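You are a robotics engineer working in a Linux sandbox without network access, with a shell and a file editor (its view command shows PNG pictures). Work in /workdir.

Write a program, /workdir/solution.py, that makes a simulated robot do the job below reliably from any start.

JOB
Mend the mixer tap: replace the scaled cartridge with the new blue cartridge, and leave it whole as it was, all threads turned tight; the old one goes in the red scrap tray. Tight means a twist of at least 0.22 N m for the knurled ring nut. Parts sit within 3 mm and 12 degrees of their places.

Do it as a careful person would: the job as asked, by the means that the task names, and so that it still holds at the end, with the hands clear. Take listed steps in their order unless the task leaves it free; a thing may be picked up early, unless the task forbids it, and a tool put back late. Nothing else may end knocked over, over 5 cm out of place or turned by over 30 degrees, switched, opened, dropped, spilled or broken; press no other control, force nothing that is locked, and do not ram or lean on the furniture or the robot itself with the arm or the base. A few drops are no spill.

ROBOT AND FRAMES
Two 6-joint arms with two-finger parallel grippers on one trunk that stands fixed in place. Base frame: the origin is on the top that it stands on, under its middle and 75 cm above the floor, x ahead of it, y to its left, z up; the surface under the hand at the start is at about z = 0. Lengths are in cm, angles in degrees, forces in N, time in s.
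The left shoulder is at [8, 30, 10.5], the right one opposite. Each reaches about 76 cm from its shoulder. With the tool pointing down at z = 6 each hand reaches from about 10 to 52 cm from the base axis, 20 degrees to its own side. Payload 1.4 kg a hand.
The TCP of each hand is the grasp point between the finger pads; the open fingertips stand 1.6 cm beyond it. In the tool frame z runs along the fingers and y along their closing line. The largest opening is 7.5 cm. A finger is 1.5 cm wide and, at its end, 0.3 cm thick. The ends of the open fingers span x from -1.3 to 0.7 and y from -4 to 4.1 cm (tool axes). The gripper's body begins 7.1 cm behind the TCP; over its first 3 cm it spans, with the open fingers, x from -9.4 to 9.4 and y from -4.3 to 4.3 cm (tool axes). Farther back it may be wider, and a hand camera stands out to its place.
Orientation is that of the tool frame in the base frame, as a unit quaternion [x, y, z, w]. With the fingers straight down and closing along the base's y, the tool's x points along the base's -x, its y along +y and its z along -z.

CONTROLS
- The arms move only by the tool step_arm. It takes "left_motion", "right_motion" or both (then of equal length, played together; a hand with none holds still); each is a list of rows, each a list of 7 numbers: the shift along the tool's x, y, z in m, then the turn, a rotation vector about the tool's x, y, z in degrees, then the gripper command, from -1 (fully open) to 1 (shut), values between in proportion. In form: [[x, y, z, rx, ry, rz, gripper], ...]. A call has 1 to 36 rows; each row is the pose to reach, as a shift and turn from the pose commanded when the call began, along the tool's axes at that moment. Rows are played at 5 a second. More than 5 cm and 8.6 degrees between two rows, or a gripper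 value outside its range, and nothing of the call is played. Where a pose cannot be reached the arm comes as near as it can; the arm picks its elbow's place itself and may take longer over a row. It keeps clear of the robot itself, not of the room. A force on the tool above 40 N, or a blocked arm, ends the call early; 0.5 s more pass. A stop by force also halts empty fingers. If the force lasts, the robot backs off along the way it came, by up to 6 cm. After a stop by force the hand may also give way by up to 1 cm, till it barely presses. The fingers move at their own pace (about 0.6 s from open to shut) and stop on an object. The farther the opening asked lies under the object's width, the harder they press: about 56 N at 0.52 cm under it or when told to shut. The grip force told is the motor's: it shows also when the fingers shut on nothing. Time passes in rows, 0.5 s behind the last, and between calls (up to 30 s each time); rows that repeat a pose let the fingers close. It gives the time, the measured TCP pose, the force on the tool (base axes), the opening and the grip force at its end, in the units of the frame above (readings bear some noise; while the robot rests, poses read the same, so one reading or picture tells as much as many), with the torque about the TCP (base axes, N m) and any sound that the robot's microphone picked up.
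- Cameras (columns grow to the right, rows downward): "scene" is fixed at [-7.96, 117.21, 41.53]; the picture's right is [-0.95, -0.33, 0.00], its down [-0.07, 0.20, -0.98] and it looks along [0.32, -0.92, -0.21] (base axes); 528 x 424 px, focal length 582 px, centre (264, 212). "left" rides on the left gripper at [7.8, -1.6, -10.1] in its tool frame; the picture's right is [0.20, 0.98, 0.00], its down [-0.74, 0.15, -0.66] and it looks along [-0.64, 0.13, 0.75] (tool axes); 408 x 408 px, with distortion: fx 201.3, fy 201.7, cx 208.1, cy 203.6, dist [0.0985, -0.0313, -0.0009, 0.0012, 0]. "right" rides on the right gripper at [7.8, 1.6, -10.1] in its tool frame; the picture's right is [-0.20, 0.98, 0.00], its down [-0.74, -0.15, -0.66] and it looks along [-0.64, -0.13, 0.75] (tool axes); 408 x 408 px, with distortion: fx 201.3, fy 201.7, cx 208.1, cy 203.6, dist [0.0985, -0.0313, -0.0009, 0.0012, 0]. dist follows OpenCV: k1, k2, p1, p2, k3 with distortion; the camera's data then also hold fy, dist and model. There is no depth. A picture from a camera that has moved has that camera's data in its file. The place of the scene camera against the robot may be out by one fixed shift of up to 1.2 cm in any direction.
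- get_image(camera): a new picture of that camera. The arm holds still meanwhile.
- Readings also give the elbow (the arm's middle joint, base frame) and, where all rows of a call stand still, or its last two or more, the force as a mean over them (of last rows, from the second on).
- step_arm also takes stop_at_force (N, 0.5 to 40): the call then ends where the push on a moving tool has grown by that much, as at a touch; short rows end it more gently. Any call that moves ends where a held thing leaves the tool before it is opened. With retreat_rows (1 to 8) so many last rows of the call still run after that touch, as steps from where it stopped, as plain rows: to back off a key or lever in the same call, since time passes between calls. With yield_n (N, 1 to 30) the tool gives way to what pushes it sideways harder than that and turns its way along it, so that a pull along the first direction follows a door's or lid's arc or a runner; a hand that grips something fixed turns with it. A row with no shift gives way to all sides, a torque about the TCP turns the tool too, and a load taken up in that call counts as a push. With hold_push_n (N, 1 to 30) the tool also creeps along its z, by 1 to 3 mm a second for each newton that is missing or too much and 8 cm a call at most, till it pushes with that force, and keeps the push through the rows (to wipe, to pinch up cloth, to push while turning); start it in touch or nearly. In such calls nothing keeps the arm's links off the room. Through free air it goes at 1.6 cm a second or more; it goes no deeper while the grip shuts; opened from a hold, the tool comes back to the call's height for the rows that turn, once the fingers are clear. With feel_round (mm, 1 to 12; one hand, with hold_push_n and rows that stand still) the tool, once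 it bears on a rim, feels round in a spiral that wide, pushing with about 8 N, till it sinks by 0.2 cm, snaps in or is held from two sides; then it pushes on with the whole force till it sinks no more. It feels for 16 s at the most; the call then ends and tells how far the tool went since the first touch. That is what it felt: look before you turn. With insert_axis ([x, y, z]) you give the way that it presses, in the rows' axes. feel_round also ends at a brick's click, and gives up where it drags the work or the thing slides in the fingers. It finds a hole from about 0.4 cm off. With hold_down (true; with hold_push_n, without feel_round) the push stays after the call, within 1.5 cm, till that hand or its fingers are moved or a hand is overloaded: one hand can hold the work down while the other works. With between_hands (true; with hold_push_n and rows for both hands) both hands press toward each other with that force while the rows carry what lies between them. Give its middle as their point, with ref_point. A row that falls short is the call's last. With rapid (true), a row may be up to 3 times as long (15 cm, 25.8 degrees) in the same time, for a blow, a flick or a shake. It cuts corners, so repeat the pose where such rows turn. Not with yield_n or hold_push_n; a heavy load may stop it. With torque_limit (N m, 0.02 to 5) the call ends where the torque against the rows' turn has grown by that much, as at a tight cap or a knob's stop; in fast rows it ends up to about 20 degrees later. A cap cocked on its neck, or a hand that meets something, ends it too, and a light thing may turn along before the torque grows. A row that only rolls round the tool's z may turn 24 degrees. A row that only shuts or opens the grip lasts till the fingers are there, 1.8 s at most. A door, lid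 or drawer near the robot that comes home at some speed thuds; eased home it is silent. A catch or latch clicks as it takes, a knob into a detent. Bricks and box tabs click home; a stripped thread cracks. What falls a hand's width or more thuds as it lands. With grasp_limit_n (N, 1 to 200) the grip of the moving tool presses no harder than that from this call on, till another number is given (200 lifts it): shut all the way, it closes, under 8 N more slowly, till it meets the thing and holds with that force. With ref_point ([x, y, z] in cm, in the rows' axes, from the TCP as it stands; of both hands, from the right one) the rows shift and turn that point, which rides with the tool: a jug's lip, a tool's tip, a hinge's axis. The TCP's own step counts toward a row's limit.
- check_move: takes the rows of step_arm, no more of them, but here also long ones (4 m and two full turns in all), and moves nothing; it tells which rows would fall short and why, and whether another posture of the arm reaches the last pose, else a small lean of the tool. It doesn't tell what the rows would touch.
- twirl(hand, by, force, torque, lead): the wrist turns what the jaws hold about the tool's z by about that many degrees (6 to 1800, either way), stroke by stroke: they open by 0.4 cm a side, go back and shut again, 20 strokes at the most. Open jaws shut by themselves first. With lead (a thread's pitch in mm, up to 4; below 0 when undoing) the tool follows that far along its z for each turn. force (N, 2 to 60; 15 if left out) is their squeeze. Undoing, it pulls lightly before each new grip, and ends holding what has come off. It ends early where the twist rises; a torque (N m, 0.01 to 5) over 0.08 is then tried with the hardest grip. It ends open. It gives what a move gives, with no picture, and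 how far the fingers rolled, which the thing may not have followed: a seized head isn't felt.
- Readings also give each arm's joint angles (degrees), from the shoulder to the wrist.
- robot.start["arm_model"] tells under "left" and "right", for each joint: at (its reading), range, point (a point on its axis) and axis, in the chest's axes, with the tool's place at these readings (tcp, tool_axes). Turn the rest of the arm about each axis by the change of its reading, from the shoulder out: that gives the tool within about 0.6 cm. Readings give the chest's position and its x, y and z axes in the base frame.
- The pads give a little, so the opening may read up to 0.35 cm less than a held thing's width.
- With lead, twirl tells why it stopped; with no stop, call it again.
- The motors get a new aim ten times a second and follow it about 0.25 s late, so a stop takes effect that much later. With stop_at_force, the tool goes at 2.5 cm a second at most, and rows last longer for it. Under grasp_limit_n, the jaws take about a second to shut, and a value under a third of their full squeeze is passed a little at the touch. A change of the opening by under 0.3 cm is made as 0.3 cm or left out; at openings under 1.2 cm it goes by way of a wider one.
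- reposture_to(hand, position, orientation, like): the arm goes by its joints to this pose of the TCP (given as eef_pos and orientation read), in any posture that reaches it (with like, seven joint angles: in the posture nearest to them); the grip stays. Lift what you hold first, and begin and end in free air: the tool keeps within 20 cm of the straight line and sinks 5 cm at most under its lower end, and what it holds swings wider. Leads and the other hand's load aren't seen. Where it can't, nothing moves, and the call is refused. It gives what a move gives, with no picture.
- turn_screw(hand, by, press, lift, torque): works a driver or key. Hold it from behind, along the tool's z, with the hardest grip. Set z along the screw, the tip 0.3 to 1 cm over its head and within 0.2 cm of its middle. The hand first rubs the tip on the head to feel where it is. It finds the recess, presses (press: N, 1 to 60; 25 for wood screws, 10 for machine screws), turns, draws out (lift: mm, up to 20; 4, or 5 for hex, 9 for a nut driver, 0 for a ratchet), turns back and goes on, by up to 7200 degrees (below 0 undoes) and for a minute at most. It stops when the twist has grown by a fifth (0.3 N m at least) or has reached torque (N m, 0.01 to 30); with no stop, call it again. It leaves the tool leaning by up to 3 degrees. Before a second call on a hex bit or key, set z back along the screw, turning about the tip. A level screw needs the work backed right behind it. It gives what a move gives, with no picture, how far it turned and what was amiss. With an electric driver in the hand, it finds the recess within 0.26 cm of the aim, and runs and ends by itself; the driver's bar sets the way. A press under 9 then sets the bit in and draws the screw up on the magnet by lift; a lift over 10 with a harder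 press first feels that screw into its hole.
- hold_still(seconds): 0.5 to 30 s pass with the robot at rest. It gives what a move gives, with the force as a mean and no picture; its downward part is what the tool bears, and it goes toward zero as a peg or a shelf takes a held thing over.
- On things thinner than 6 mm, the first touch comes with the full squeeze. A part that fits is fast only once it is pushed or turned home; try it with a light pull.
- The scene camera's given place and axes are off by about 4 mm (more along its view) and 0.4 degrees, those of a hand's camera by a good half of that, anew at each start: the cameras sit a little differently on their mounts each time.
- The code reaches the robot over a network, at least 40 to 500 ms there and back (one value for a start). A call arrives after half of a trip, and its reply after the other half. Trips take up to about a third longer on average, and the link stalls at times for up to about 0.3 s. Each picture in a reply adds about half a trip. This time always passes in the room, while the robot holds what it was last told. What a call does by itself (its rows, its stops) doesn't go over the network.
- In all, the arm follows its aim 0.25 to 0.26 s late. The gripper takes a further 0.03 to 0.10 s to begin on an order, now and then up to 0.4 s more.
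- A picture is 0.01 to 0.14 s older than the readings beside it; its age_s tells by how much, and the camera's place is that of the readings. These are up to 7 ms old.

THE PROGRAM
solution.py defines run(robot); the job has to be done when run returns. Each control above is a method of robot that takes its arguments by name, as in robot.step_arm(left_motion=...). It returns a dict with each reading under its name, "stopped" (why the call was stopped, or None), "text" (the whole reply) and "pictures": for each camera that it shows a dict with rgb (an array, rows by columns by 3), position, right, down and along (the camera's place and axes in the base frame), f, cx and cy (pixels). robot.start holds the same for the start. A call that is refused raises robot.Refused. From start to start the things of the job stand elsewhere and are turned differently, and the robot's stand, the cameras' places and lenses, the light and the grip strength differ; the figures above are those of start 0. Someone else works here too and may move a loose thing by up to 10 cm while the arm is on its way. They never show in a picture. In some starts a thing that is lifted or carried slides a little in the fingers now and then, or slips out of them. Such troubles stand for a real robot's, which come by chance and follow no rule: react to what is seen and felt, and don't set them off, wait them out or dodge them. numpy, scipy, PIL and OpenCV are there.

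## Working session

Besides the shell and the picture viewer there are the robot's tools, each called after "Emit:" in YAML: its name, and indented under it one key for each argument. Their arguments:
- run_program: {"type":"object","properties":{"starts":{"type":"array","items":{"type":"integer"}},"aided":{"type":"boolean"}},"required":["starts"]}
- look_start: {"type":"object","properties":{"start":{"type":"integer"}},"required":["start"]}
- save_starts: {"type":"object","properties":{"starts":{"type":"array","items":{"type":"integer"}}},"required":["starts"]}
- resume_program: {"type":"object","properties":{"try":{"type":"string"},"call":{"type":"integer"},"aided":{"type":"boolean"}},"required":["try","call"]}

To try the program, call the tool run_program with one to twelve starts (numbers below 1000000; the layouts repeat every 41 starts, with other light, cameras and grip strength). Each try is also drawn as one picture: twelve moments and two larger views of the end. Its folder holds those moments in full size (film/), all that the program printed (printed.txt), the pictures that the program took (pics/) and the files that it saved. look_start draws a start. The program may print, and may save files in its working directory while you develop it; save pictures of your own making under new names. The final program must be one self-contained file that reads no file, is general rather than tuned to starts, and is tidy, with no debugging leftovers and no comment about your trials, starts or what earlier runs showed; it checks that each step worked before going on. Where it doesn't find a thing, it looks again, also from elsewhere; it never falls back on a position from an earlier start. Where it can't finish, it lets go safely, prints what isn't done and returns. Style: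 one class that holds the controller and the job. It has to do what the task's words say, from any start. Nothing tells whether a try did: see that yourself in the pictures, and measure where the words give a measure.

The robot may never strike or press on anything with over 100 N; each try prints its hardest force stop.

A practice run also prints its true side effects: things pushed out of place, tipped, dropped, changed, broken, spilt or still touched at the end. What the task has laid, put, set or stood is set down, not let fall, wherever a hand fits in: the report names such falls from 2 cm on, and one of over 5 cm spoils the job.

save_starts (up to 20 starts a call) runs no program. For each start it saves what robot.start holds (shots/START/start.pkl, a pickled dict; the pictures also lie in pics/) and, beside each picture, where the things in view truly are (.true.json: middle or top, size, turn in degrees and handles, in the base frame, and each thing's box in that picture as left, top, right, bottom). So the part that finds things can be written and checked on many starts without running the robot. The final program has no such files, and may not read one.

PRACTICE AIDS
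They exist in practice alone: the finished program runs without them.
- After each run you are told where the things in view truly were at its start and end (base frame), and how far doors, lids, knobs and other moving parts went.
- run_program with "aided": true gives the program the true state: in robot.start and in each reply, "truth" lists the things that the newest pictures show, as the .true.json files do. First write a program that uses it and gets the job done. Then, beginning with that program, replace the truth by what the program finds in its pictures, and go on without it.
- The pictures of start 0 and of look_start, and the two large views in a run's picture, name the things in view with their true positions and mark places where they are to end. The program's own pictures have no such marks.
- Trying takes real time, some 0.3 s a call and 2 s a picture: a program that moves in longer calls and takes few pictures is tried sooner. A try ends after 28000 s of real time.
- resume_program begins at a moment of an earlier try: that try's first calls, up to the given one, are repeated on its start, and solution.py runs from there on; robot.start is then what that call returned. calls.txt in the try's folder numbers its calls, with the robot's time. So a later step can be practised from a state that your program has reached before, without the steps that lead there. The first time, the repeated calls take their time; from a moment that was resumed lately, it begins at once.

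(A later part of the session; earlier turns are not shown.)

```bash
cd /workdir && cat src/geo.py
```

```text
"""Replaces the cartridge of a mixer tap.

Lengths are in cm and angles in degrees. Poses are 4 x 4 frames. A part's frame has its origin in the
middle of its underside and z up along its axis; the spout, the lever's handle and the key lie toward -y.
"""
from contextlib import suppress
from types import SimpleNamespace

import cv2
import numpy as np
from scipy.optimize import least_squares
from scipy.spatial.transform import Rotation


def square(half, height):
    corners = [(-half, -half, height), (half, -half, height), (half, half, height), (-half, half, height)]
    return list(zip(corners, corners[1:] + corners[:1]))


# Edges that show in a picture: rings (radius, height, rounding), walls (radius, low, high), lines and slabs.
# Solids that hide what lies behind them: tubes (inner, outer, low, high) and boxes (x, y and z ranges).
CARTRIDGE = dict(
    rings=[(1.22, 0.05, 0), (1.23, 3.07, 0), (0.83, 5.38, 0.15)],
    walls=[(1.24, 0.4, 3.1), (0.83, 3.1, 5.3)],
    lines=square(0.42, 6.82) + square(0.42, 5.4) + [(a, (*a[:2], 6.82)) for a, _ in square(0.42, 5.4)],
    tubes=[(0, 1.23, 0, 3.07), (0, 0.81, 0, 5.38)],
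    boxes=[(-0.42, 0.42, -0.42, 0.42, 5, 6.82)])
KEY = [((-0.25, -1.6, 2.4), (0.25, -1.6, 2.4)), ((-0.25, -1.25, 2.95), (0.25, -1.25, 2.95))] + [
    edge for x in (-0.25, 0.25) for edge in (((x, -1.6, 2.4), (x, -1.6, 2.95)), ((x, -1.25, 2.95), (x, -1.6, 2.95)))]
SHAPES = {
    'tap': dict(
        slabs=[(-8.5, 8.5, -10, 7, 0.15, 1.1)],
        rings=[(2.71, 1.63, 0), (2.25, 8.55, 0), (1.59, 9.7, 0), (1.26, 9.72, 0), (1.65, 8.55, 0)],
        walls=[(1.65, 8.5, 9.7)],
        tubes=[(0, 2.2, 0, 8.5), (1.3, 1.6, 8.4, 9.7)], boxes=[(-1.2, 1.2, -10.7, -2.3, 3, 7.2)]),
    'old cartridge': CARTRIDGE,
    'new cartridge': dict(CARTRIDGE, lines=CARTRIDGE['lines'] + KEY,
                          boxes=CARTRIDGE['boxes'] + [(-0.24, 0.24, -1.6, 0, 2.4, 2.95)]),
    'nut': dict(
        rings=[(2.0, 0.1, 0), (1.99, 1.29, 0), (0.95, 1.38, 0)], walls=[(2.0, 0, 1.35)],
        tubes=[(1.65, 1.97, 0, 1.3), (0.97, 1.97, 1.0, 1.33)]),
    'dome': dict(
        rings=[(2.31, 0.0, 0), (2.32, 2.21, 0.58), (0.96, 2.3, 0)], walls=[(2.32, 0, 1.6)],
        tubes=[(2.05, 2.29, 0, 1.6), (0.97, 2.1, 1.5, 2.0), (0.97, 1.7, 1.9, 2.18)]),
    'collar': dict(
        rings=[(1.32, 0.06, 0), (1.32, 0.9, 0), (0.9, 0.87, 0), (0.9, 0.1, 0)], walls=[(1.32, 0, 0.9)],
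        tubes=[(0.93, 1.3, 0, 0.87)]),
    'lever': dict(
        rings=[(1.9, 0.1, 0), (1.6, 2.38, 0)], walls=[(1.9, 0, 1.6)],
        lines=[((x, -1.9, 2.2), (0.8 * x, -7.15, 1.9)) for x in (-1.0, 1.0)] + [((-0.5, -7.55, 1.9), (0.5, -7.55, 1.9))],
        tubes=[(0, 1.88, 0, 1.6), (0, 1.59, 0, 2.38)], boxes=[(-0.75, 0.75, -7.5, 0, 1.7, 1.9)]),
    'plate': dict(slabs=[(-8.5, 8.5, -8.5, 8.5, 0.15, 1.1)]),
    'board': dict(slabs=[(-11, 11, -12, 12, 0.1, 1.1)]),
    'tray': dict(lines=square(7.5, 2.2)),
    'fingers': dict(lines=[
        ((x0, side * (3.75 + y0), z0), (x1, side * (3.75 + y1), z1)) for side in (-1, 1)
        for x0, y0, z0, x1, y1, z1 in ((0.47, 0.03, 1.56, -0.77, -0.03, 1.34), (-0.77, -0.03, 1.34, -5.36, 0.26, -3.6),
                                       (0.56, 0.32, 1.26, 0.54, 0.77, -1.2), (0.54, 0.77, -1.2, 0.53, 1.79, -3.59))]),
}
# The dome's wall mirrors what it stands on: its lower edge fades, and the rim of its shoulder shows instead.
SHAPES['standing dome'] = dict(SHAPES['dome'], rings=[(2.3, 1.8, 0), (2.3, 2.21, 0.58), (0.93, 2.3, 0)], walls=[])
SHAPES['inverted dome'] = dict(rings=[(2.3, 0, 0), (2.1, 0, 0), (0.96, 2.2, 0)], tubes=[(2.13, 2.28, 0, 1.6)])
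SHAPES['inverted nut'] = dict(SHAPES['nut'], rings=SHAPES['nut']['rings'] + [(1.68, 0, 0), (0.95, 1.1, 0)])
SHAPES['inverted lever'] = dict(SHAPES['lever'], rings=[(1.9, 0, 0)], lines=square(0.45, 0) + [
    ((*a[:2], 1.65), (*b[:2], 1.65)) for a, b in SHAPES['lever']['lines']])
SHAPES['lying nut'], SHAPES['lying new cartridge'] = SHAPES['inverted nut'], CARTRIDGE

# Flat things by their size and by their tint: ranges of log(red / blue) and log(red / green).
SLABS = {'plate': ((17, 17), (-0.7, -0.18), (-0.45, -0.12)),
         'board': ((22, 24), (0.28, 0.75), (0.06, 0.35)),
         'tray': ((15, 15), (0.6, 3.0), (0.55, 3.0))}

DOWN = np.diag([-1.0, 1.0, -1.0])
UP = np.array([0.0, 0.0, 1.0])


def turn(vector):
    """Rotation matrix of a rotation vector."""
    return cv2.Rodrigues(np.radians(np.asarray(vector, float)))[0]


def frame(place=(0, 0, 0), axes=np.eye(3)):
    result = np.eye(4)
    result[:3, :3], result[:3, 3] = axes, place
    return result


def upright(place, yaw=0.0):
    return frame(place, turn(UP * yaw))


def raised(pose, height, yaw=0.0):
    """The pose moved along and turned about its own z."""
    return pose @ upright(UP * height, yaw)


def nudge(step):
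    """Frame of a shift and a rotation vector."""
    return frame(step[:3], turn(step[3:]))


def step_of(move):
    return np.r_[move[:3, 3], Rotation.from_matrix(move[:3, :3]).as_rotvec(degrees=True)]


def inv(pose):
    return frame(-pose[:3, :3].T @ pose[:3, 3], pose[:3, :3].T)


def carry(pose, points):
    return np.asarray(points, float) @ pose[:3, :3].T + pose[:3, 3]


def yaw_of(pose):
    return np.degrees(np.arctan2(pose[1, 0] - pose[0, 1], pose[0, 0] + pose[1, 1]))


def tilt_of(pose):
    return np.degrees(np.arccos(np.clip(pose[2, 2], -1, 1)))


def bearing_of(vector):
    return np.degrees(np.arctan2(vector[1], vector[0]))


def wrap(angle):
    return (angle + 180.0) % 360.0 - 180.0


def norm(vector):
    return float(np.linalg.norm(vector))


def forward(model, joints):
    """The tool's pose at these joint angles, and its Jacobian."""
    axes, shift, lines = np.eye(3), np.zeros(3), []
    for axis, point, angle in zip(model.axis, model.point, joints - model.at):
        at = axes @ point + shift
        lines.append((axes @ axis, at))
        axes = axes @ turn(axis * angle)
        shift = at - axes @ point
    pose = frame(shift, axes) @ model.tool
    spins, points = np.moveaxis(np.array(lines), 1, 0)
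    return pose, np.vstack([np.cross(spins, pose[:3, 3] - points).T, spins.T])


def solve(model, pose):
    """Joint angles that give this pose of the tool, or None."""
    joints = model.at.copy()
    bearing = bearing_of(pose[:3, 3] - model.point[0])
    joints[0] += bearing * model.axis[0, 2]
    joints[5] += wrap(yaw_of(pose[:3, :3] @ DOWN) - bearing) * model.axis[5, 2]
    for _ in range(25):
        now, jacobian = forward(model, joints)
        error = np.r_[pose[:3, 3] - now[:3, 3], cv2.Rodrigues(pose[:3, :3] @ now[:3, :3].T)[0].ravel()]
        if np.abs(error).max() < 3e-4:
            return joints
        change = np.degrees(np.linalg.solve(jacobian.T @ jacobian + 1e-6 * np.eye(6), jacobian.T @ error))
        joints += change * min(1.0, 25 / np.abs(change).max())
    return None


def project(pic, points):
    """Pixels of points that are given in the base frame."""
    local = carry(inv(pic.pose), points)
    depth = np.maximum(local[..., 2], 0.5)
    x, y = local[..., 0] / depth, local[..., 1] / depth
    spread = np.minimum(x * x + y * y, 2.2)
    k1, k2, p1, p2, k3 = pic.dist
    gain = 1 + spread * (k1 + spread * (k2 + spread * k3))
    return np.stack([x * gain + 2 * p1 * x * y + p2 * (spread + 2 * x * x),
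                     y * gain + 2 * p2 * x * y + p1 * (spread + 2 * y * y)], -1) * pic.focal + pic.centre


def sample(image, pixels):
    grid = np.float32(pixels if pixels.ndim == 3 else pixels[:, None])
    values = cv2.remap(image, grid, None, cv2.INTER_LINEAR, borderMode=cv2.BORDER_REPLICATE)
    return values if pixels.ndim == 3 else values[:, 0]


def tint(pic, points):
    """Log of red over blue and of red over green at these points; the gripper's body gives the grey."""
    grey = pic.rgb[-63:-8, 130:290].mean((0, 1))
    colour = np.log((sample(cv2.GaussianBlur(pic.rgb, (0, 0), 1.0), project(pic, points)) + 2) / (grey + 2))
    return colour[..., 0] - colour[..., 2], colour[..., 0] - colour[..., 1]


def outline(shape, eye):
    """Points on a shape's edges as they are seen from eye, and the tangents there."""
    found = []
    bearing, distance = np.arctan2(eye[1], eye[0]), np.hypot(eye[0], eye[1])
    for radius, height, rounding in shape.get('rings', ()):
        theta = np.linspace(0, 2 * np.pi, int(16 + 18 * radius), endpoint=False)
        radial = np.c_[np.cos(theta), np.sin(theta), 0 * theta]
        points, keep = radial * (radius - rounding) + UP * (height - rounding), theta >= 0
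        if rounding:
            across, above = ((eye - points) * radial).sum(1), eye[2] - points[:, 2]
            slope = np.arctan2(above, across) - np.arccos(np.minimum(rounding / np.hypot(above, across), 1))
            points = points + rounding * (radial * np.cos(slope)[:, None] + UP * np.sin(slope)[:, None])
            keep = slope > 0
        found.append((points[keep], np.cross(UP, radial)[keep]))
    for radius, low, high in shape.get('walls', ()):
        heights = np.arange(low + 0.15, high - 0.1, 0.2)[:, None]
        for side in (-1, 1) if distance > radius else ():
            theta = bearing + side * np.arccos(radius / distance)
            found.append((radius * np.array([np.cos(theta), np.sin(theta), 0]) + UP * heights, UP + 0 * heights))
    lines = list(shape.get('lines', ()))
    for x0, x1, y0, y1, low, high in shape.get('slabs', ()):
        corners = np.array([[x0, y0], [x1, y0], [x1, y1], [x0, y1]])
        for a, b in zip(corners, np.roll(corners, -1, 0)):
            height = low if (eye[:2] - a) @ [b[1] - a[1], a[0] - b[0]] > 0 else high
            lines.append(((*a, height), (*b, height)))
    for a, b in np.array(lines, float):
        length = norm(b - a)
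        share = np.linspace(0, 1, int(min(length / 0.2, 8 + 2 * length)) + 3)[1:-1, None]
        found.append((a + share * (b - a), (b - a) / length + 0 * share))
    return [np.concatenate(column) for column in zip(*found)]


def inside(shape, points, margin):
    """Which points lie in the shape's solids, grown by margin."""
    x, y, z = np.moveaxis(points, -1, 0)
    radius, hit = np.hypot(x, y), np.zeros(x.shape, bool)
    for inner, outer, low, high in shape.get('tubes', ()):
        hit |= ((radius > inner - margin) | (inner == 0)) & (radius < outer + margin) & (z > low - margin) & (z < high + margin)
    for x0, x1, y0, y1, low, high in shape.get('boxes', ()):
        hit |= (x > x0 - margin) & (x < x1 + margin) & (y > y0 - margin) & (y < y1 + margin) & (z > low - margin) & (z < high + margin)
    return hit


def in_gripper(points, opening, margin):
    """Which points, given in the tool's frame, lie in a finger or in the gripper's body, grown by margin."""
    x, y, z = np.moveaxis(points, -1, 0)
    back, out = 1.56 - z, np.abs(y) - opening / 2
    finger = ((back > -margin) & (out > -margin) & (out < 0.3 + margin + 0.2 * back + 0.25 * np.maximum(back - 2.7, 0))
              & (x < 0.55 + margin) & (x > -0.6 - margin - 0.95 * np.minimum(back, 6)))
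    return finger & (back < 9) | (z < -5.5) & (x < 1.2) & (x > -9.4) & (np.abs(y) < 8)


def visible(pic, points, own=(), others=()):
    """Which points are in the picture and hidden neither by the gripper nor by a (name, pose) pair."""
    toward = pic.pose[:3, 3] - points
    distance = np.linalg.norm(toward, axis=1)[:, None]
    toward = toward / distance
    pixels = project(pic, points)
    clear = (pixels > 4).all(1) & (pixels < np.array(pic.rgb.shape[1::-1]) - 5).all(1)
    near = pic.pose[:3, 3] - np.minimum(np.arange(6, 17, 0.25), distance)[..., None] * toward[:, None]
    clear &= ~in_gripper(carry(inv(pic.tool), near), pic.opening, 0.12).any(1)
    if own or others:
        rays = points[:, None] + np.r_[np.arange(0.1, 3, 0.1), np.arange(3, 22, 0.35)][:, None] * toward[:, None]
        for group, margin in ((own, -0.03), (others, 0.15)):
            for name, pose in group:
                clear &= ~inside(SHAPES[name], carry(inv(pose), rays), margin).any(1)
    return clear


def seen_edges(pic, stack, pose, others=()):
    """Visible edge points and their tangents, in the pose's frame, of shapes stacked as {name: height}."""
    own = [(name, raised(pose, height)) for name, height in stack.items()]
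    found = []
    for (name, at), height in zip(own, stack.values()):
        points, tangents = outline(SHAPES[name], carry(inv(at), pic.pose[:3, 3]))
        keep = visible(pic, carry(at, points), own, others) | (name == 'fingers')
        found.append((points[keep] + UP * height, tangents[keep]))
    return [np.concatenate(column) for column in zip(*found)]


def pixels_and_normals(pic, pose, points, tangents):
    pixels = project(pic, carry(pose, points))
    along = project(pic, carry(pose, points + 0.01 * tangents)) - pixels
    return pixels, along @ [[0, 1], [-1, 0]] / (np.linalg.norm(along, axis=1)[:, None] + 1e-9)


def nearest_edges(pic, pixels, normals, reach):
    """How far along each normal the likeliest edge lies, and how clear it is, from 0 to 1."""
    offsets = np.arange(-2 * np.ceil(reach) - 4, 2 * np.ceil(reach) + 5) / 2
    across, along = pixels[:, None] + offsets[:, None] * normals[:, None], (normals @ [[0, 1], [-1, 0]])[:, None]
    colour = sum(sample(pic.rgb, across + k * along) for k in (-1.2, 0, 1.2)) / 3
    slope = np.linalg.norm(colour[:, 3:] - colour[:, :-3], axis=2)
    before, peak, after = slope[:, :-2], slope[:, 1:-1], slope[:, 2:]
    offsets = (offsets[4:-1] + offsets[1:-4]) / 2
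    strength = peak / (3 * np.sqrt((colour[:, 4:-1] + colour[:, 1:-4]).mean(2) / 2 + 8))
    clarity = np.where((peak >= before) & (peak > after), strength ** 2 / (strength ** 2 + 0.25), 0)
    best = np.arange(len(pixels)), (clarity * np.sqrt(strength) * np.exp(-0.5 * (offsets / (0.6 * reach)) ** 2)).argmax(1)
    refined = offsets + np.clip(0.25 * (before - after) / np.minimum(before - 2 * peak + after, -1e-4), -0.5, 0.5)
    return refined[best], clarity[best]


def edge_maps(rgb):
    """How clear an edge each pixel has across each of eight directions."""
    tone = cv2.GaussianBlur(np.sqrt(rgb + 8), (0, 0), 0.8)
    dx, dy = cv2.Sobel(tone, -1, 1, 0) / 8, cv2.Sobel(tone, -1, 0, 1) / 8
    xx, xy, yy = (dx * dx).sum(2), (dx * dy).sum(2), (dy * dy).sum(2)
    maps = []
    for theta in np.arange(8) * np.pi / 8:
        power = np.float32(xx * np.cos(theta) ** 2 + xy * np.sin(2 * theta) + yy * np.sin(theta) ** 2)
        clarity = power ** 2 / (xx + yy + 0.12) ** 2
        maps.append(clarity - 0.7 * cv2.blur(clarity, (9, 9)))
    return np.array(maps)


def best_shift(pic, pixels, normals, reach):
    """The shift of an outline, up to reach pixels, that lays it best on the picture's edges, and its score."""
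    steps = np.arange(-reach, reach + 1)
    kinds = np.round(np.arctan2(normals[:, 1], normals[:, 0]) * 8 / np.pi).astype(int) % 8
    columns, rows = (np.clip(np.round(pixels[:, k, None]).astype(int) + steps, 0, pic.rgb.shape[1 - k] - 1) for k in (0, 1))
    scores = pic.edges[kinds[:, None, None], rows[:, :, None], columns[:, None, :]].mean(0)
    scores *= 1 - 0.1 * (steps[:, None] ** 2 + steps ** 2) / (reach + 1) ** 2
    row, column = np.unravel_index(scores.argmax(), scores.shape)
    return np.array([steps[column], steps[row]]), float(scores.max())


def match(pic, stack, guess, spread, centre=np.eye(4), others=(), search=0, reaches=(3, 2, 1.5, 1.5)):
    """Fits the pose of a stack of shapes to a picture, starting from a guess with the given spread.

    The spread holds for shifts along and turns about the axes of centre, a frame within the stack.
    Gives the pose, the share of its edges that the picture bears out, by how many edge points the picture
    speaks for it rather than against it (the weakest direction counts most), and the fit's information matrix.
    """
    prior = np.diag(np.asarray(spread, float) ** -2)
    state, pose = np.zeros(6), guess
    for stage, reach in enumerate((1.5,) * bool(search) + tuple(reaches)):
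        points, tangents = seen_edges(pic, stack, pose, others)
        if len(points) < 12:
            return SimpleNamespace(pose=guess, support=0.0, score=0.0,
                                   count=0,  #DBG
                                   information=prior)
        pixels, normals = pixels_and_normals(pic, pose, points, tangents)
        if search and not stage:
            gaps, clarity = normals @ best_shift(pic, pixels, normals, search)[0], np.ones(len(points))
        else:
            gaps, clarity = nearest_edges(pic, pixels, normals, reach)
        moved = [project(pic, carry(pose @ centre @ nudge(step) @ inv(centre), points)) for step in 0.01 * np.eye(6)]
        slopes = np.array([((there - pixels) * normals).sum(1) for there in moved]).T / 0.01
        noise, change = max(0.3, reach / 5), np.zeros(6)
        for softness in (8, 4, 2, 1.5, 1.5, 1.5):
            weights = clarity / (1 + ((gaps - slopes @ change) / (noise * softness)) ** 2) ** 2 / (6 * noise ** 2)
            if search and not stage:
                weights = clarity
            information = slopes.T * weights @ slopes + prior
            change = np.linalg.solve(information, slopes.T * weights @ gaps - prior @ state)
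        state += change
        pose = guess @ centre @ nudge(state) @ inv(centre)
    gaps = gaps - slopes @ change
    evidence = np.linalg.eigvalsh(normals.T * (clarity * np.exp(-0.5 * gaps ** 2) - 0.4) @ normals)
    return SimpleNamespace(pose=pose, support=float(np.mean((np.abs(gaps) < 0.75) & (clarity > 0.3))),
                           count=len(points),  #DBG
                           score=float(evidence @ [1.5, 0.5]), information=information)


def match_all(pics, stack, pose, centre, others):
    """Fits one pose to several pictures. Gives it, and the fit to each picture."""
    for _ in range(3):
        fits = [match(pic, stack, pose, (0.3, 0.3, 0.3, 2, 2, 2), centre, others, 4) for pic in pics]
        good = [fit for fit in fits if fit.support > 0.45]
        if len(good) < 2:
            break
        weights = [np.linalg.inv(np.linalg.inv(fit.information) + np.diag([0.08] * 3 + [0.5] * 3) ** 2) for fit in good]
        pulls = [weight @ step_of(inv(pose @ centre) @ fit.pose @ centre) for weight, fit in zip(weights, good)]
        pose = pose @ centre @ nudge(np.linalg.solve(sum(weights), sum(pulls))) @ inv(centre)
    return pose, fits


def find_slab(pic, name, others=()):
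    """Looks for a flat thing by its tint and size. Gives its middle as a pose, and a score up to 1."""
    size, warm_range, red_range = SLABS[name]
    cell = 0.75
    grid = np.stack(np.meshgrid(np.arange(0, 60, cell), np.arange(-55, 72, cell), [1.1], indexing='ij'), -1)[:, :, 0]
    warm, red = tint(pic, grid)
    like = (warm > warm_range[0]) & (warm < warm_range[1]) & (red > red_range[0]) & (red < red_range[1])
    known = visible(pic, grid.reshape(-1, 3), others=others).reshape(like.shape)
    votes = np.float32(np.where(like, 1, -1) * known)
    offsets = np.stack(np.meshgrid(*[np.arange(-26, 27) * cell] * 2, indexing='ij'), -1)
    best = (-1.0, None)
    for yaw in range(-180, 0, 3):
        beyond = (np.abs(offsets @ turn(UP * yaw)[:2, :2]) - np.array(size) / 2).max(-1)
        inner, band = beyond < 0, (beyond >= 0) & (beyond < 2)
        scores = cv2.filter2D(votes, -1, np.float32(inner / inner.sum() - band / band.sum()), borderType=cv2.BORDER_CONSTANT) / 2
        if scores.max() > best[0]:
            best = float(scores.max()), upright(grid.reshape(-1, 3)[scores.argmax()] * [1, 1, 0], yaw)
    return best[1], best[0]


def odd_spots(pic, height, others, contrast):
    """Places at this height where the picture stands out from its wider surroundings, the clearest first."""
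    tone = np.uint8(np.sqrt(cv2.GaussianBlur(pic.rgb, (0, 0), 1.0) + 8) * 15)
    oddness = cv2.GaussianBlur(np.linalg.norm(np.float32(tone) - cv2.medianBlur(tone, 45), axis=2), (0, 0), 3.0)
    grid = np.stack(np.meshgrid(np.arange(-6.0, 48), np.arange(-44.0, 76), [height]), -1).reshape(-1, 3)
    grid = grid[np.linalg.norm(grid - pic.pose[:3, 3], axis=1) < 46]
    grid = grid[visible(pic, grid, others=others)]
    values, spots = sample(oddness, project(pic, grid)) if len(grid) else np.zeros(0), []
    for index in np.argsort(-values)[:(values > contrast).sum()]:
        if all(norm(grid[index] - spot) > 3.2 for spot in spots):
            spots.append(grid[index])
    return spots


def key_turn(pic, pose):
    """By how much the new cartridge is turned from this pose, going by its pale key. None if the key does not show."""
    key = np.array([(x, y, z) for x in (-0.16, 0, 0.16) for y, z in ((-1.6, 2.55), (-1.6, 2.8), (-1.45, 2.95))])
    yaws = np.arange(-180, 180, 2)
    points = np.concatenate([carry(raised(pose, 0, yaw), key) for yaw in yaws])
    shown = visible(pic, points, [('old cartridge', pose)]).reshape(len(yaws), -1)
    paleness = np.log(sample(pic.rgb, project(pic, points)).min(1) + 8).reshape(shown.shape)
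    contrast = paleness - np.maximum(np.roll(paleness, 12, 0), np.roll(paleness, -12, 0))
    scores = (contrast * shown).mean(1)
    return yaws[scores.argmax()] if scores.max() > 0.28 else None
```

```bash
cd /workdir && sed -n 1,430p src/job.py
```

```text
def part(radius, height, seat, entry, rim, guided, width, hold, squeeze, past=0.0, push=0.0, press=None, keyed=False, snaps=False):
    """What the job knows of a part.

    seat: its height on the tap; entry: the height it must clear; rim: how far above its seat the close fit begins;
    guided: how far above its seat it must stay upright;
    width, hold, squeeze: its width at the grip, the grip's height on it and the grip's force in N;
    past: how near its seat it is once past every rim; push: the force in N that it is put on with;
    press: the opening of the fingers for pressing it home from above.
    """
    return SimpleNamespace(**locals())


PARTS = {
    'old cartridge': part(1.25, 6.82, 6.7, 9.7, 3.0, 3.3, 1.6, 5.15, 200),
    'new cartridge': part(1.25, 6.82, 6.7, 9.7, 3.0, 3.8, 1.6, 5.15, 200, 0.2, 12, 0.0, keyed=True),
    'nut': part(2.0, 1.38, 8.77, 13.55, 2.3, 2.3, 3.9, 1.85, 200, 0.85, 7),
    'dome': part(2.3, 2.25, 8.55, 13.55, 1.65, 2.0, 4.5, 1.85, 35, 0.7, 15, 2.4, snaps=True),
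    'collar': part(1.33, 0.9, 10.78, 13.55, 1.3, 1.5, 2.55, 1.88, 15, 0.3, 7, 2.0),
    'lever': part(1.9, 2.38, 12.0, 13.55, 1.55, 2.3, 3.7, 1.85, 200, 0.6, 20, 1.0, keyed=True, snaps=True),
}
# Parts that show few clear edges when they rest this way, and the allowance on their score.
FAINT = {'standing collar': 20, 'lying lever': 15}
JOINTS = [0, 1, 3, 4, 5, 6]
CLEAR = 18.0
FINGERTIP = 1.56
TOUCH = 7.0
PITCH = 0.15
WAIST = frame(UP * 10)
BOARD_TOP, TRAY_FLOOR = 1.1, 0.4
LEAN, QUARTER = 36.0, 88.0
LEAFLET, WALL = 46.5, -44.0


def pinch(height, azimuth, lean=0.0):
    """The tool's pose with the middle of its pads at about this height over the origin."""
    return upright(UP * (height + abs(lean) / 200), azimuth) @ frame(axes=turn([0, -lean, 0]) @ DOWN) @ frame([0.1, 0, -1])


def grip_on(name, azimuth, lean=0.0):
    """The tool's pose in a part's frame when it grips that part."""
    return pinch(PARTS[name].hold - 1, azimuth, lean)


def attitude(pose):
    return ('standing', 'lying', 'inverted')[round(tilt_of(pose) / 90)]


def shape_of(name, pose):
    """The stack of shapes that a part shows when it rests on something in this pose."""
    special = f'{attitude(pose)} {name}'
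    return {special if special in SHAPES else name: 0.0}


def rests_of(name):
    """The poses in which a part can rest on level ground, over the place where it is gripped."""
    spec = PARTS[name]
    rests = [np.eye(4)] + [frame([-side * (spec.hold - 0.8), 0, spec.radius], turn([0, 90 * side, 0]) @ turn(UP * 7 * side))
                           for side in ((1, -1) if name == 'lever' else (1,))]
    return rests + [frame(UP * spec.height, turn([0, 180, 0]))] * (f'inverted {name}' in SHAPES)


def middle_of(name, pose):
    return carry(pose, [0, -2.8 * (name == 'lever'), PARTS[name].height / 2])


def slant_of(name, pose):
    """By how much a pose is tilted from the nearest way that the part can rest on level ground."""
    return min(np.degrees(np.arccos(np.clip(rest[2, :3] @ pose[2, :3], -1, 1))) if name == 'lever'
               else abs(tilt_of(pose) - tilt_of(rest)) for rest in rests_of(name))


def tilts(*angles):
    """No tilt, and tilts by these angles all the way round."""
    return [np.eye(4)] + [frame(axes=turn(turn(UP * way) @ [angle, 0, 0])) for angle in angles for way in range(0, 360, 45)]


def footing(name, pose):
    """The frame on the ground under the place where a part is gripped, and the part's rest in that frame.

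    For a fallen part, the frame's x is the direction that has to be turned upward.
    """
    spec, tilt, across = PARTS[name], tilt_of(pose), np.cross(UP, pose[:3, 2])
    gripped = carry(pose, UP * (spec.hold - 0.8))
    pose = frame(gripped, turn(across / (norm(across) + 1e-9) * (90 * round(tilt / 90) - tilt))) @ frame(-gripped) @ pose
    ground = {'standing': levelled(pose), 'lying': upright(gripped - UP * spec.radius, bearing_of(pose[:3, 2])),
              'inverted': upright(carry(pose, UP * spec.height), bearing_of(pose[:3, 0]))}[attitude(pose)]
    return ground, inv(ground) @ pose


def pad_height(name, rest):
    """How high above the ground a part is gripped that rests this way."""
    spec = PARTS[name]
    return {'standing': spec.hold - 1, 'lying': 1.05, 'inverted': min(spec.height - 0.53, 1.6)}[attitude(rest)]


def turning_grips(name, rest):
    """The tool's poses in a fallen part's footing, before and after the quarter turn that rights it."""
    spec, before = PARTS[name], pinch(pad_height(name, rest), 0, -LEAN)
    low, high = (spec.radius, spec.hold - 0.8) if 'cartridge' in name else (pad_height(name, rest), spec.radius)
    return [before, frame(UP * high, turn([0, -QUARTER, 0])) @ frame(-UP * low) @ before]


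def match_part(name, pic, stack, guess, *options):
    """Fits a part to a picture. The lever may have swivelled, so it is tried at several turns."""
    fits = [match(pic, stack, raised(guess, 0, yaw), *options) for yaw in (0, -7, 7, -14, 14, -21, 21)[:7 if name == 'lever' else 1]]
    return max(fits, key=lambda each: each.support + 0.08 * (each is fits[0]))


def by_key(name, pic, pose):
    """The pose of a part; that of the new cartridge is turned to where the picture shows its key."""
    yaw = key_turn(pic, pose) if name == 'new cartridge' and attitude(pose) == 'standing' else None
    return raised(pose, 0, yaw) if yaw and abs(yaw) > 4 else pose


def crowding(points, tool, opening):
    """A cost for how many of the points lie in or close to the hand."""
    local = carry(inv(tool), points[np.abs(points[:, :2] - tool[:2, 3]).max(1) < 18])
    camera = (local[:, 2] < -6.5) & (local[:, 0] > 0) & (local[:, 0] < 11) & (np.abs(local[:, 1]) < 4.5)
    return 25 * np.sqrt((in_gripper(local, opening, 0.3) | camera).sum()) + 2 * np.sqrt(in_gripper(local, opening, 1.0).sum())


def azimuth_of(tool):
    return yaw_of(tool[:3, :3] @ DOWN)


def above(pose, height):
    return frame(UP * height) @ pose


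def at_height(pose, height):
    return frame([*pose[:2, 3], height], pose[:3, :3])


def levelled(pose, height=0.0):
    """The pose stood upright, and raised by height."""
    return upright(pose[:3, 3] + UP * height, yaw_of(pose))


class TapRepair:
    """The controller of the two arms, and the job. A step that fails raises RuntimeError."""

    def __init__(self, robot):
        self.robot, self.reading = robot, robot.start
        self.troubles = RuntimeError, LookupError, np.linalg.LinAlgError, robot.Refused
        self.fitted = {'tap': 0.0}
        self.fitted.update((name, PARTS[name].seat) for name in ('old cartridge', 'nut', 'dome', 'collar', 'lever'))
        self.loose, self.astray, self.tried_grips = {}, set(), []
        self.heard, self.twists = set(), [0.1] * 3
        self.holding = self.held = self.first_held = self.held_rest = self.held_width = None
        self.arms = {hand: self.prepare_arm(hand) for hand in ('right', 'left')}

    # Readings and pictures

    def prepare_arm(self, hand):
        given, chest = self.robot.start['arm_model'][hand], np.array(self.robot.start['chest position'])
        axis = np.array(given['axis'])[JOINTS]
        model = SimpleNamespace(
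            at=np.array(given['at'])[JOINTS], range=np.array(given['range'])[JOINTS],
            axis=axis / np.linalg.norm(axis, axis=1)[:, None], point=np.array(given['point'])[JOINTS] + chest,
            tool=frame(given['tcp'] + chest, Rotation.from_matrix(np.transpose(given['tool_axes'])).as_matrix()))
        arm = self.arm = SimpleNamespace(hand=hand, model=model, base=model.point[0] * [1, 1, 0], offset=np.zeros(6),
                                         bias=np.zeros(6), grip=-1.0, table=0.0, drag=0.0, pictures=[], places={},
                                         mount_support=0.0, in_step=True, calibrated=False)
        arm.command = self.joints()
        first = self.robot.start['pictures'][hand]
        arm.mount = arm.given_mount = inv(forward(model, arm.command)[0]) @ self.camera_pose(first)
        self.fit_mount(self.picture(first))
        return arm

    def read(self, key):
        return np.array(self.reading[f'{self.arm.hand}_{key}'], float)

    def joints(self):
        return solve(self.arm.model, frame(self.read('eef_pos'), Rotation.from_quat(self.read('orientation')).as_matrix()))

    def pose_at(self, joints):
        """Where the tool truly is when the joints read these angles."""
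        return forward(self.arm.model, joints + self.arm.offset)[0]

    def tool(self):
        return self.pose_at(self.joints())

    @staticmethod
    def camera_pose(data):
        axes = np.transpose([data['right'], data['down'], data['along']])
        return frame(data['position'], Rotation.from_matrix(axes).as_matrix())

    def picture(self, data=None):
        arm = self.arm
        data = data or self.robot.get_image(camera=arm.hand)['pictures'][arm.hand]
        pic = SimpleNamespace(rgb=np.float32(data['rgb']), focal=np.array([data['f'], data.get('fy', data['f'])]),
                              centre=np.array([data['cx'], data['cy']]), dist=data.get('dist', np.zeros(5)),
                              opening=float(self.read('grip_width')),
                              joints=solve(arm.model, self.camera_pose(data) @ inv(arm.given_mount)))
        pic.edges = edge_maps(pic.rgb)
        arm.pictures = arm.pictures[-7:] + [pic]
        return self.placed(pic)

    def placed(self, pic):
        pic.tool = self.pose_at(pic.joints)
        pic.pose = pic.tool @ self.arm.mount
        return pic

    def fit_mount(self, pic):
        """Corrects the camera's place on the hand by the outline of the open fingers."""
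        arm = self.arm
        fit = match(pic, {'fingers': 0.0}, pic.tool, [0.3] * 6, arm.mount, reaches=(12, 8, 5, 3, 2, 1.5))
        if fit.support > max(arm.mount_support + 0.1, 0.5):
            arm.mount, arm.mount_support = inv(fit.pose) @ pic.pose, fit.support
        note('mount', arm.hand, arm.mount[:3, 3], fit.support)  #DBG
        self.placed(pic)

    # Motion

    def joints_for(self, pose, margin=2.0):
        """The readings at which the tool truly has this pose, or None if it is out of reach."""
        model = self.arm.model
        joints = solve(model, pose)
        if joints is not None:
            joints = joints - self.arm.offset
            if (joints > model.range[:, 0] + margin).all() and (joints < model.range[:, 1] - margin).all():
                return joints
        return None

    def leaned(self, pose):
        """The readings for this pose, with the tool leaning outward as little as its reach demands."""
        across = np.cross(pose[:3, 3] - self.arm.base, UP)
        for lean in np.r_[0:10, 10:62:2]:
            joints = self.joints_for(frame(pose[:3, 3], turn(across / norm(across) * lean) @ pose[:3, :3]))
            if joints is not None:
                return joints
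        raise RuntimeError('a place is out of reach')

    def line(self, start, end):
        step = step_of(inv(start) @ end)
        count = int(max(norm(step[:3]) / 1.5, norm(step[3:]) / 20)) + 1
        return [self.leaned(start @ nudge(step * k / count)) for k in range(1, count + 1)]

    def play(self, path, pace=3.0, swing=8.0, **options):
        """Moves through a list of joint readings, by at most pace and swing in a row. Tells what stopped it."""
        arm, rows = self.arm, []
        last = arm.command
        for joints in path:
            joints = np.clip(joints + arm.bias, arm.model.range[:, 0] + 0.4, arm.model.range[:, 1] - 0.4)
            count = 1
            while True:
                between = np.linspace(last, joints, count + 1)
                poses = [forward(arm.model, each)[0] for each in between]
                steps = [step_of(inv(a) @ b) for a, b in zip(poses, poses[1:])]
                excess = max(max(norm(step[:3]) / pace, norm(step[3:]) / swing) for step in steps)
                if excess <= 1:
                    break
                count = int(np.ceil(count * excess))
            rows += zip(between[1:], poses[1:])
            last = joints
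        rows.append(rows[-1])
        while rows:
            origin = inv(forward(arm.model, arm.command)[0])
            steps = [step_of(origin @ pose) for _, pose in rows[:36]]
            steps = steps[:next((k for k, step in enumerate(steps) if norm(step[3:]) > 171), 36)]
            motion = [[*map(float, step[:3] / 100), *map(float, step[3:]), arm.grip] for step in steps]
            self.reading = self.robot.step_arm(**{f'{arm.hand}_motion': motion}, **options)
            arm.command, rows = rows[len(steps) - 1][0], rows[len(steps):]
            text, stopped = self.reading['text'], self.reading['stopped']
            trace(self, len(steps))  #DBG
            self.heard.update(sound for sound in ('snap', 'pop') if sound in text)
            if stopped or 'out of reach' in text or 'commanded pose is now' in text:
                arm.command, arm.bias, arm.in_step, rows = self.joints(), np.zeros(6), False, []
            if self.holding and self.read('grip_width') < max(self.held_width - 0.8, 0.4):
                self.lose_hold()
        return stopped

    def aimed(self):
        """The pose that the tool is meant to have."""
        return self.pose_at(self.arm.command - self.arm.bias)

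    def glide(self, goal, **options):
        """Moves the tool in a straight line."""
        return self.play(self.line(self.aimed(), goal), **options)

    def get_in_step(self):
        """After a stop, makes the robot's commanded pose and the program's agree again. Needs free air."""
        arm = self.arm
        joints = self.joints()
        with suppress(self.robot.Refused):
            self.reading = self.robot.reposture_to(hand=arm.hand, position=self.read('eef_pos').tolist(),
                                                   orientation=self.read('orientation').tolist(),
                                                   like=self.read('joint angles').tolist())
            arm.command, arm.bias, arm.in_step = joints, np.zeros(6), True

    def at_arms_length(self, pose):
        """The pose, moved out from the arm's base as far as is needed to raise the hand there."""
        outward = (pose[:3, 3] - self.arm.base) * [1, 1, 0]
        return frame(outward * max(14 / norm(outward) - 1, 0)) @ pose

    def overhead(self, pose):
        """The pose at a height that clears the table; a tool that leans far is stood up."""
        if tilt_of(pose) < 135:
            pose = upright(pose[:3, 3], azimuth_of(pose)) @ frame(axes=DOWN)
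        return self.at_arms_length(at_height(pose, max(pose[2, 3], CLEAR)))

    def travel(self, goal, opening=None):
        """Moves the tool by way of a height that clears everything on the table."""
        if not self.arm.in_step:
            self.glide(self.overhead(self.tool()))
            self.get_in_step()
        here = self.tool()
        self.arm.bias = np.zeros(6)
        if opening is not None:
            self.arm.grip = max(-1.0, 1 - 2 * opening / 7.5)
        start, end = self.overhead(here), self.overhead(goal)
        rise, top = self.line(here, start), self.leaned(end)
        count = int(np.abs(top - rise[-1]).max() / 20) + 1
        over = [self.pose_at(joints) for joints in np.linspace(rise[-1], top, count + 1)[1:-1]]
        over = [self.leaned(self.overhead(pose)) for pose in over]
        if self.play(rise + rise[-1:] + over + [top, top] + self.line(end, goal)):
            raise RuntimeError('the arm was stopped on its way')

    def trim(self, goal, gain=0.7):
        """Shifts the commands against the joints' friction, by how far the tool rests from goal."""
        self.arm.bias = np.clip(self.arm.bias + gain * (self.leaned(goal) - self.joints()), -2.0, 2.0)

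    def settle(self, goal, within=0.08):
        if self.glide(goal, pace=1.0):
            raise RuntimeError('the hand met something on its way')
        for _ in range(4):
            error = step_of(inv(self.pose_at(self.leaned(goal))) @ self.tool())
            if norm(error[:3]) < within and norm(error[3:]) < 0.7:
                break
            self.trim(goal)
            self.play([self.leaned(goal)])

    def stay(self, rows=3, **options):
        self.play([self.arm.command - self.arm.bias] * rows, **options)

    def view(self, point, height=25.0, back=7.0, azimuth=0.0):
        """Takes a picture of a spot on the table from above."""
        outward = point - self.arm.base
        distance = norm(outward[:2])
        back = np.clip(back, distance - 32, distance - 17) if height > 22 else back
        pose = self.at_arms_length(upright([*point[:2], height], bearing_of(outward) + azimuth) @ frame([-back, 0, 0], DOWN))
        pose[:2, 3] = min(pose[0, 3], LEAFLET - 5), max(pose[1, 3], WALL + 13)
        self.travel(pose, opening=None if self.holding else 7.5)
        return self.picture()

    def rest(self):
        """Takes the hand up and to its own side."""
        self.travel(upright(self.arm.base + UP * 24, 25 * (self.arm.hand == 'left')) @ frame([18, 0, 0], DOWN), opening=7.5)

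    # Finding things

    def in_hand(self, pic):
        return [(self.holding, pic.tool @ self.held)] if self.holding else []

    def on_tap(self):
        tap = self.arm.places.get('plate')
        return [] if tap is None else [(name, raised(tap, height)) for name, height in self.fitted.items()]

    def stack_of(self, slab):
        return self.fitted if slab == 'plate' else {slab: 0.0}

    def fit_flat(self, slab, pic, rough):
        """Fits the plate, the board or the tray from a rough pose, and then what stands on it, each way round."""
        doubt = (2, 2, 0.3, 0.6, 0.6, 6) if self.arm.calibrated else (2, 2, 2, 4, 4, 6)

        def best_fit(stack, guesses, centre, reaches):
            return max((match(pic, stack, guess, doubt, centre, self.in_hand(pic), reaches=reaches) for guess in guesses),
                       key=lambda each: each.score)

        fit = best_fit({slab: 0.0}, [raised(rough, 0, yaw) @ tilt for yaw in (0, 90) for tilt in tilts(1.25 * doubt[3])],
                       np.eye(4), (14, 9, 6, 3, 2, 1.5))
        if slab == 'plate':
            fit = best_fit(self.fitted, [raised(fit.pose, 0, yaw) @ tilt @ frame([0, 1.5, 0])
                                         for yaw in (0, 90, 180, 270) for tilt in tilts(0.75 * doubt[3])], WAIST, (5, 3, 1.5))
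            fit = best_fit(self.fitted, [fit.pose], WAIST, (3, 2, 1.5, 1.5))
        note('fits', fit.support, fit.score, fit.pose[:3, 3], yaw_of(fit.pose), tilt_of(fit.pose))  #DBG
        show(pic, self.stack_of(slab), fit, self.in_hand(pic))  #DBG
        return fit

    def find_flat(self, slab):
        """Searches the table for the tap's plate, the board or the tray. Gives the picture and the fit."""
        arm = self.arm
        hints = sorted((find_slab(self.placed(pic), slab) for pic in arm.pictures), key=lambda hint: -hint[1])
        spots = [pose[:3, 3] for pose, score in hints[:1] if score > 0.28]
        spots += [arm.places[slab][:3, 3]] if slab in arm.places else []
        spots += [carry(upright(arm.base, -np.sign(arm.base[1]) * bearing), [reach, 0, 0])
                  for reach in (32, 45) for bearing in (40, 5, 65) + (-25,) * (arm.hand == 'left')]
        for spot in spots:
            for _ in range(2):
                pic = self.view(spot)
                rough, score = find_slab(pic, slab, self.in_hand(pic))
                note('slab', slab, rough[:2, 3], yaw_of(rough), score)  #DBG
                if score < 0.28 or norm(rough[:2, 3] - spot[:2]) < 6:
                    break
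                spot = rough[:3, 3]
            if score > 0.35:
                fit = self.fit_flat(slab, pic, above(rough, arm.table))
                if fit.support > 0.52:
                    arm.places[slab] = fit.pose
                    return pic, fit
        raise RuntimeError(f'the {slab} was not found')

    def calibrate(self):
        """Finds the tap and, from several views of it, how far the joints' readings are off."""
        arm = self.arm
        arm.offset, arm.table = np.zeros(6), 0.0
        pic, fit = self.find_flat('plate')
        guess = np.r_[np.zeros(6), fit.pose[:2, 3], 0, yaw_of(fit.pose)]
        spread = np.array([1.5, 1.5, 1.5, 4, 4, 4, 10, 10, 0.4, 20])
        views, state = [], guess

        def misfit(values):
            tap = inv(upright(values[6:9], values[9]) @ WAIST)
            errors = [weight @ step_of(tap @ forward(arm.model, joints + values[:6])[0] @ seen @ WAIST)
                      for joints, seen, weight in views]
            return np.concatenate(errors + [(values - guess) / spread])

        for stance in ((21, 4, -50), (19, 3, -100), (19, 3, 0), (19, 3, 100), (20, 4, 50), (18, -1, 0), None):
            if fit.support > 0.5:
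                noise = np.linalg.inv(fit.information) + np.diag([0.04] * 3 + [0.1] * 3) ** 2
                views.append((pic.joints, inv(pic.tool) @ fit.pose, np.linalg.cholesky(np.linalg.inv(noise)).T))
                state = least_squares(misfit, state, loss='cauchy', f_scale=3).x
                arm.offset, arm.table, arm.places['plate'] = state[:6], state[8], upright(state[6:9], state[9])
                note('calib', state, np.percentile(np.abs(misfit(state)), [85, 100]), fit.support)  #DBG
            if stance:
                pic = self.view(arm.places['plate'][:3, 3], *stance)
                fit = match(pic, self.fitted, arm.places['plate'], (1, 1, 1, 2, 2, 4), WAIST, search=22,
                            reaches=(7, 5, 3, 2, 1.5, 1.5))
```

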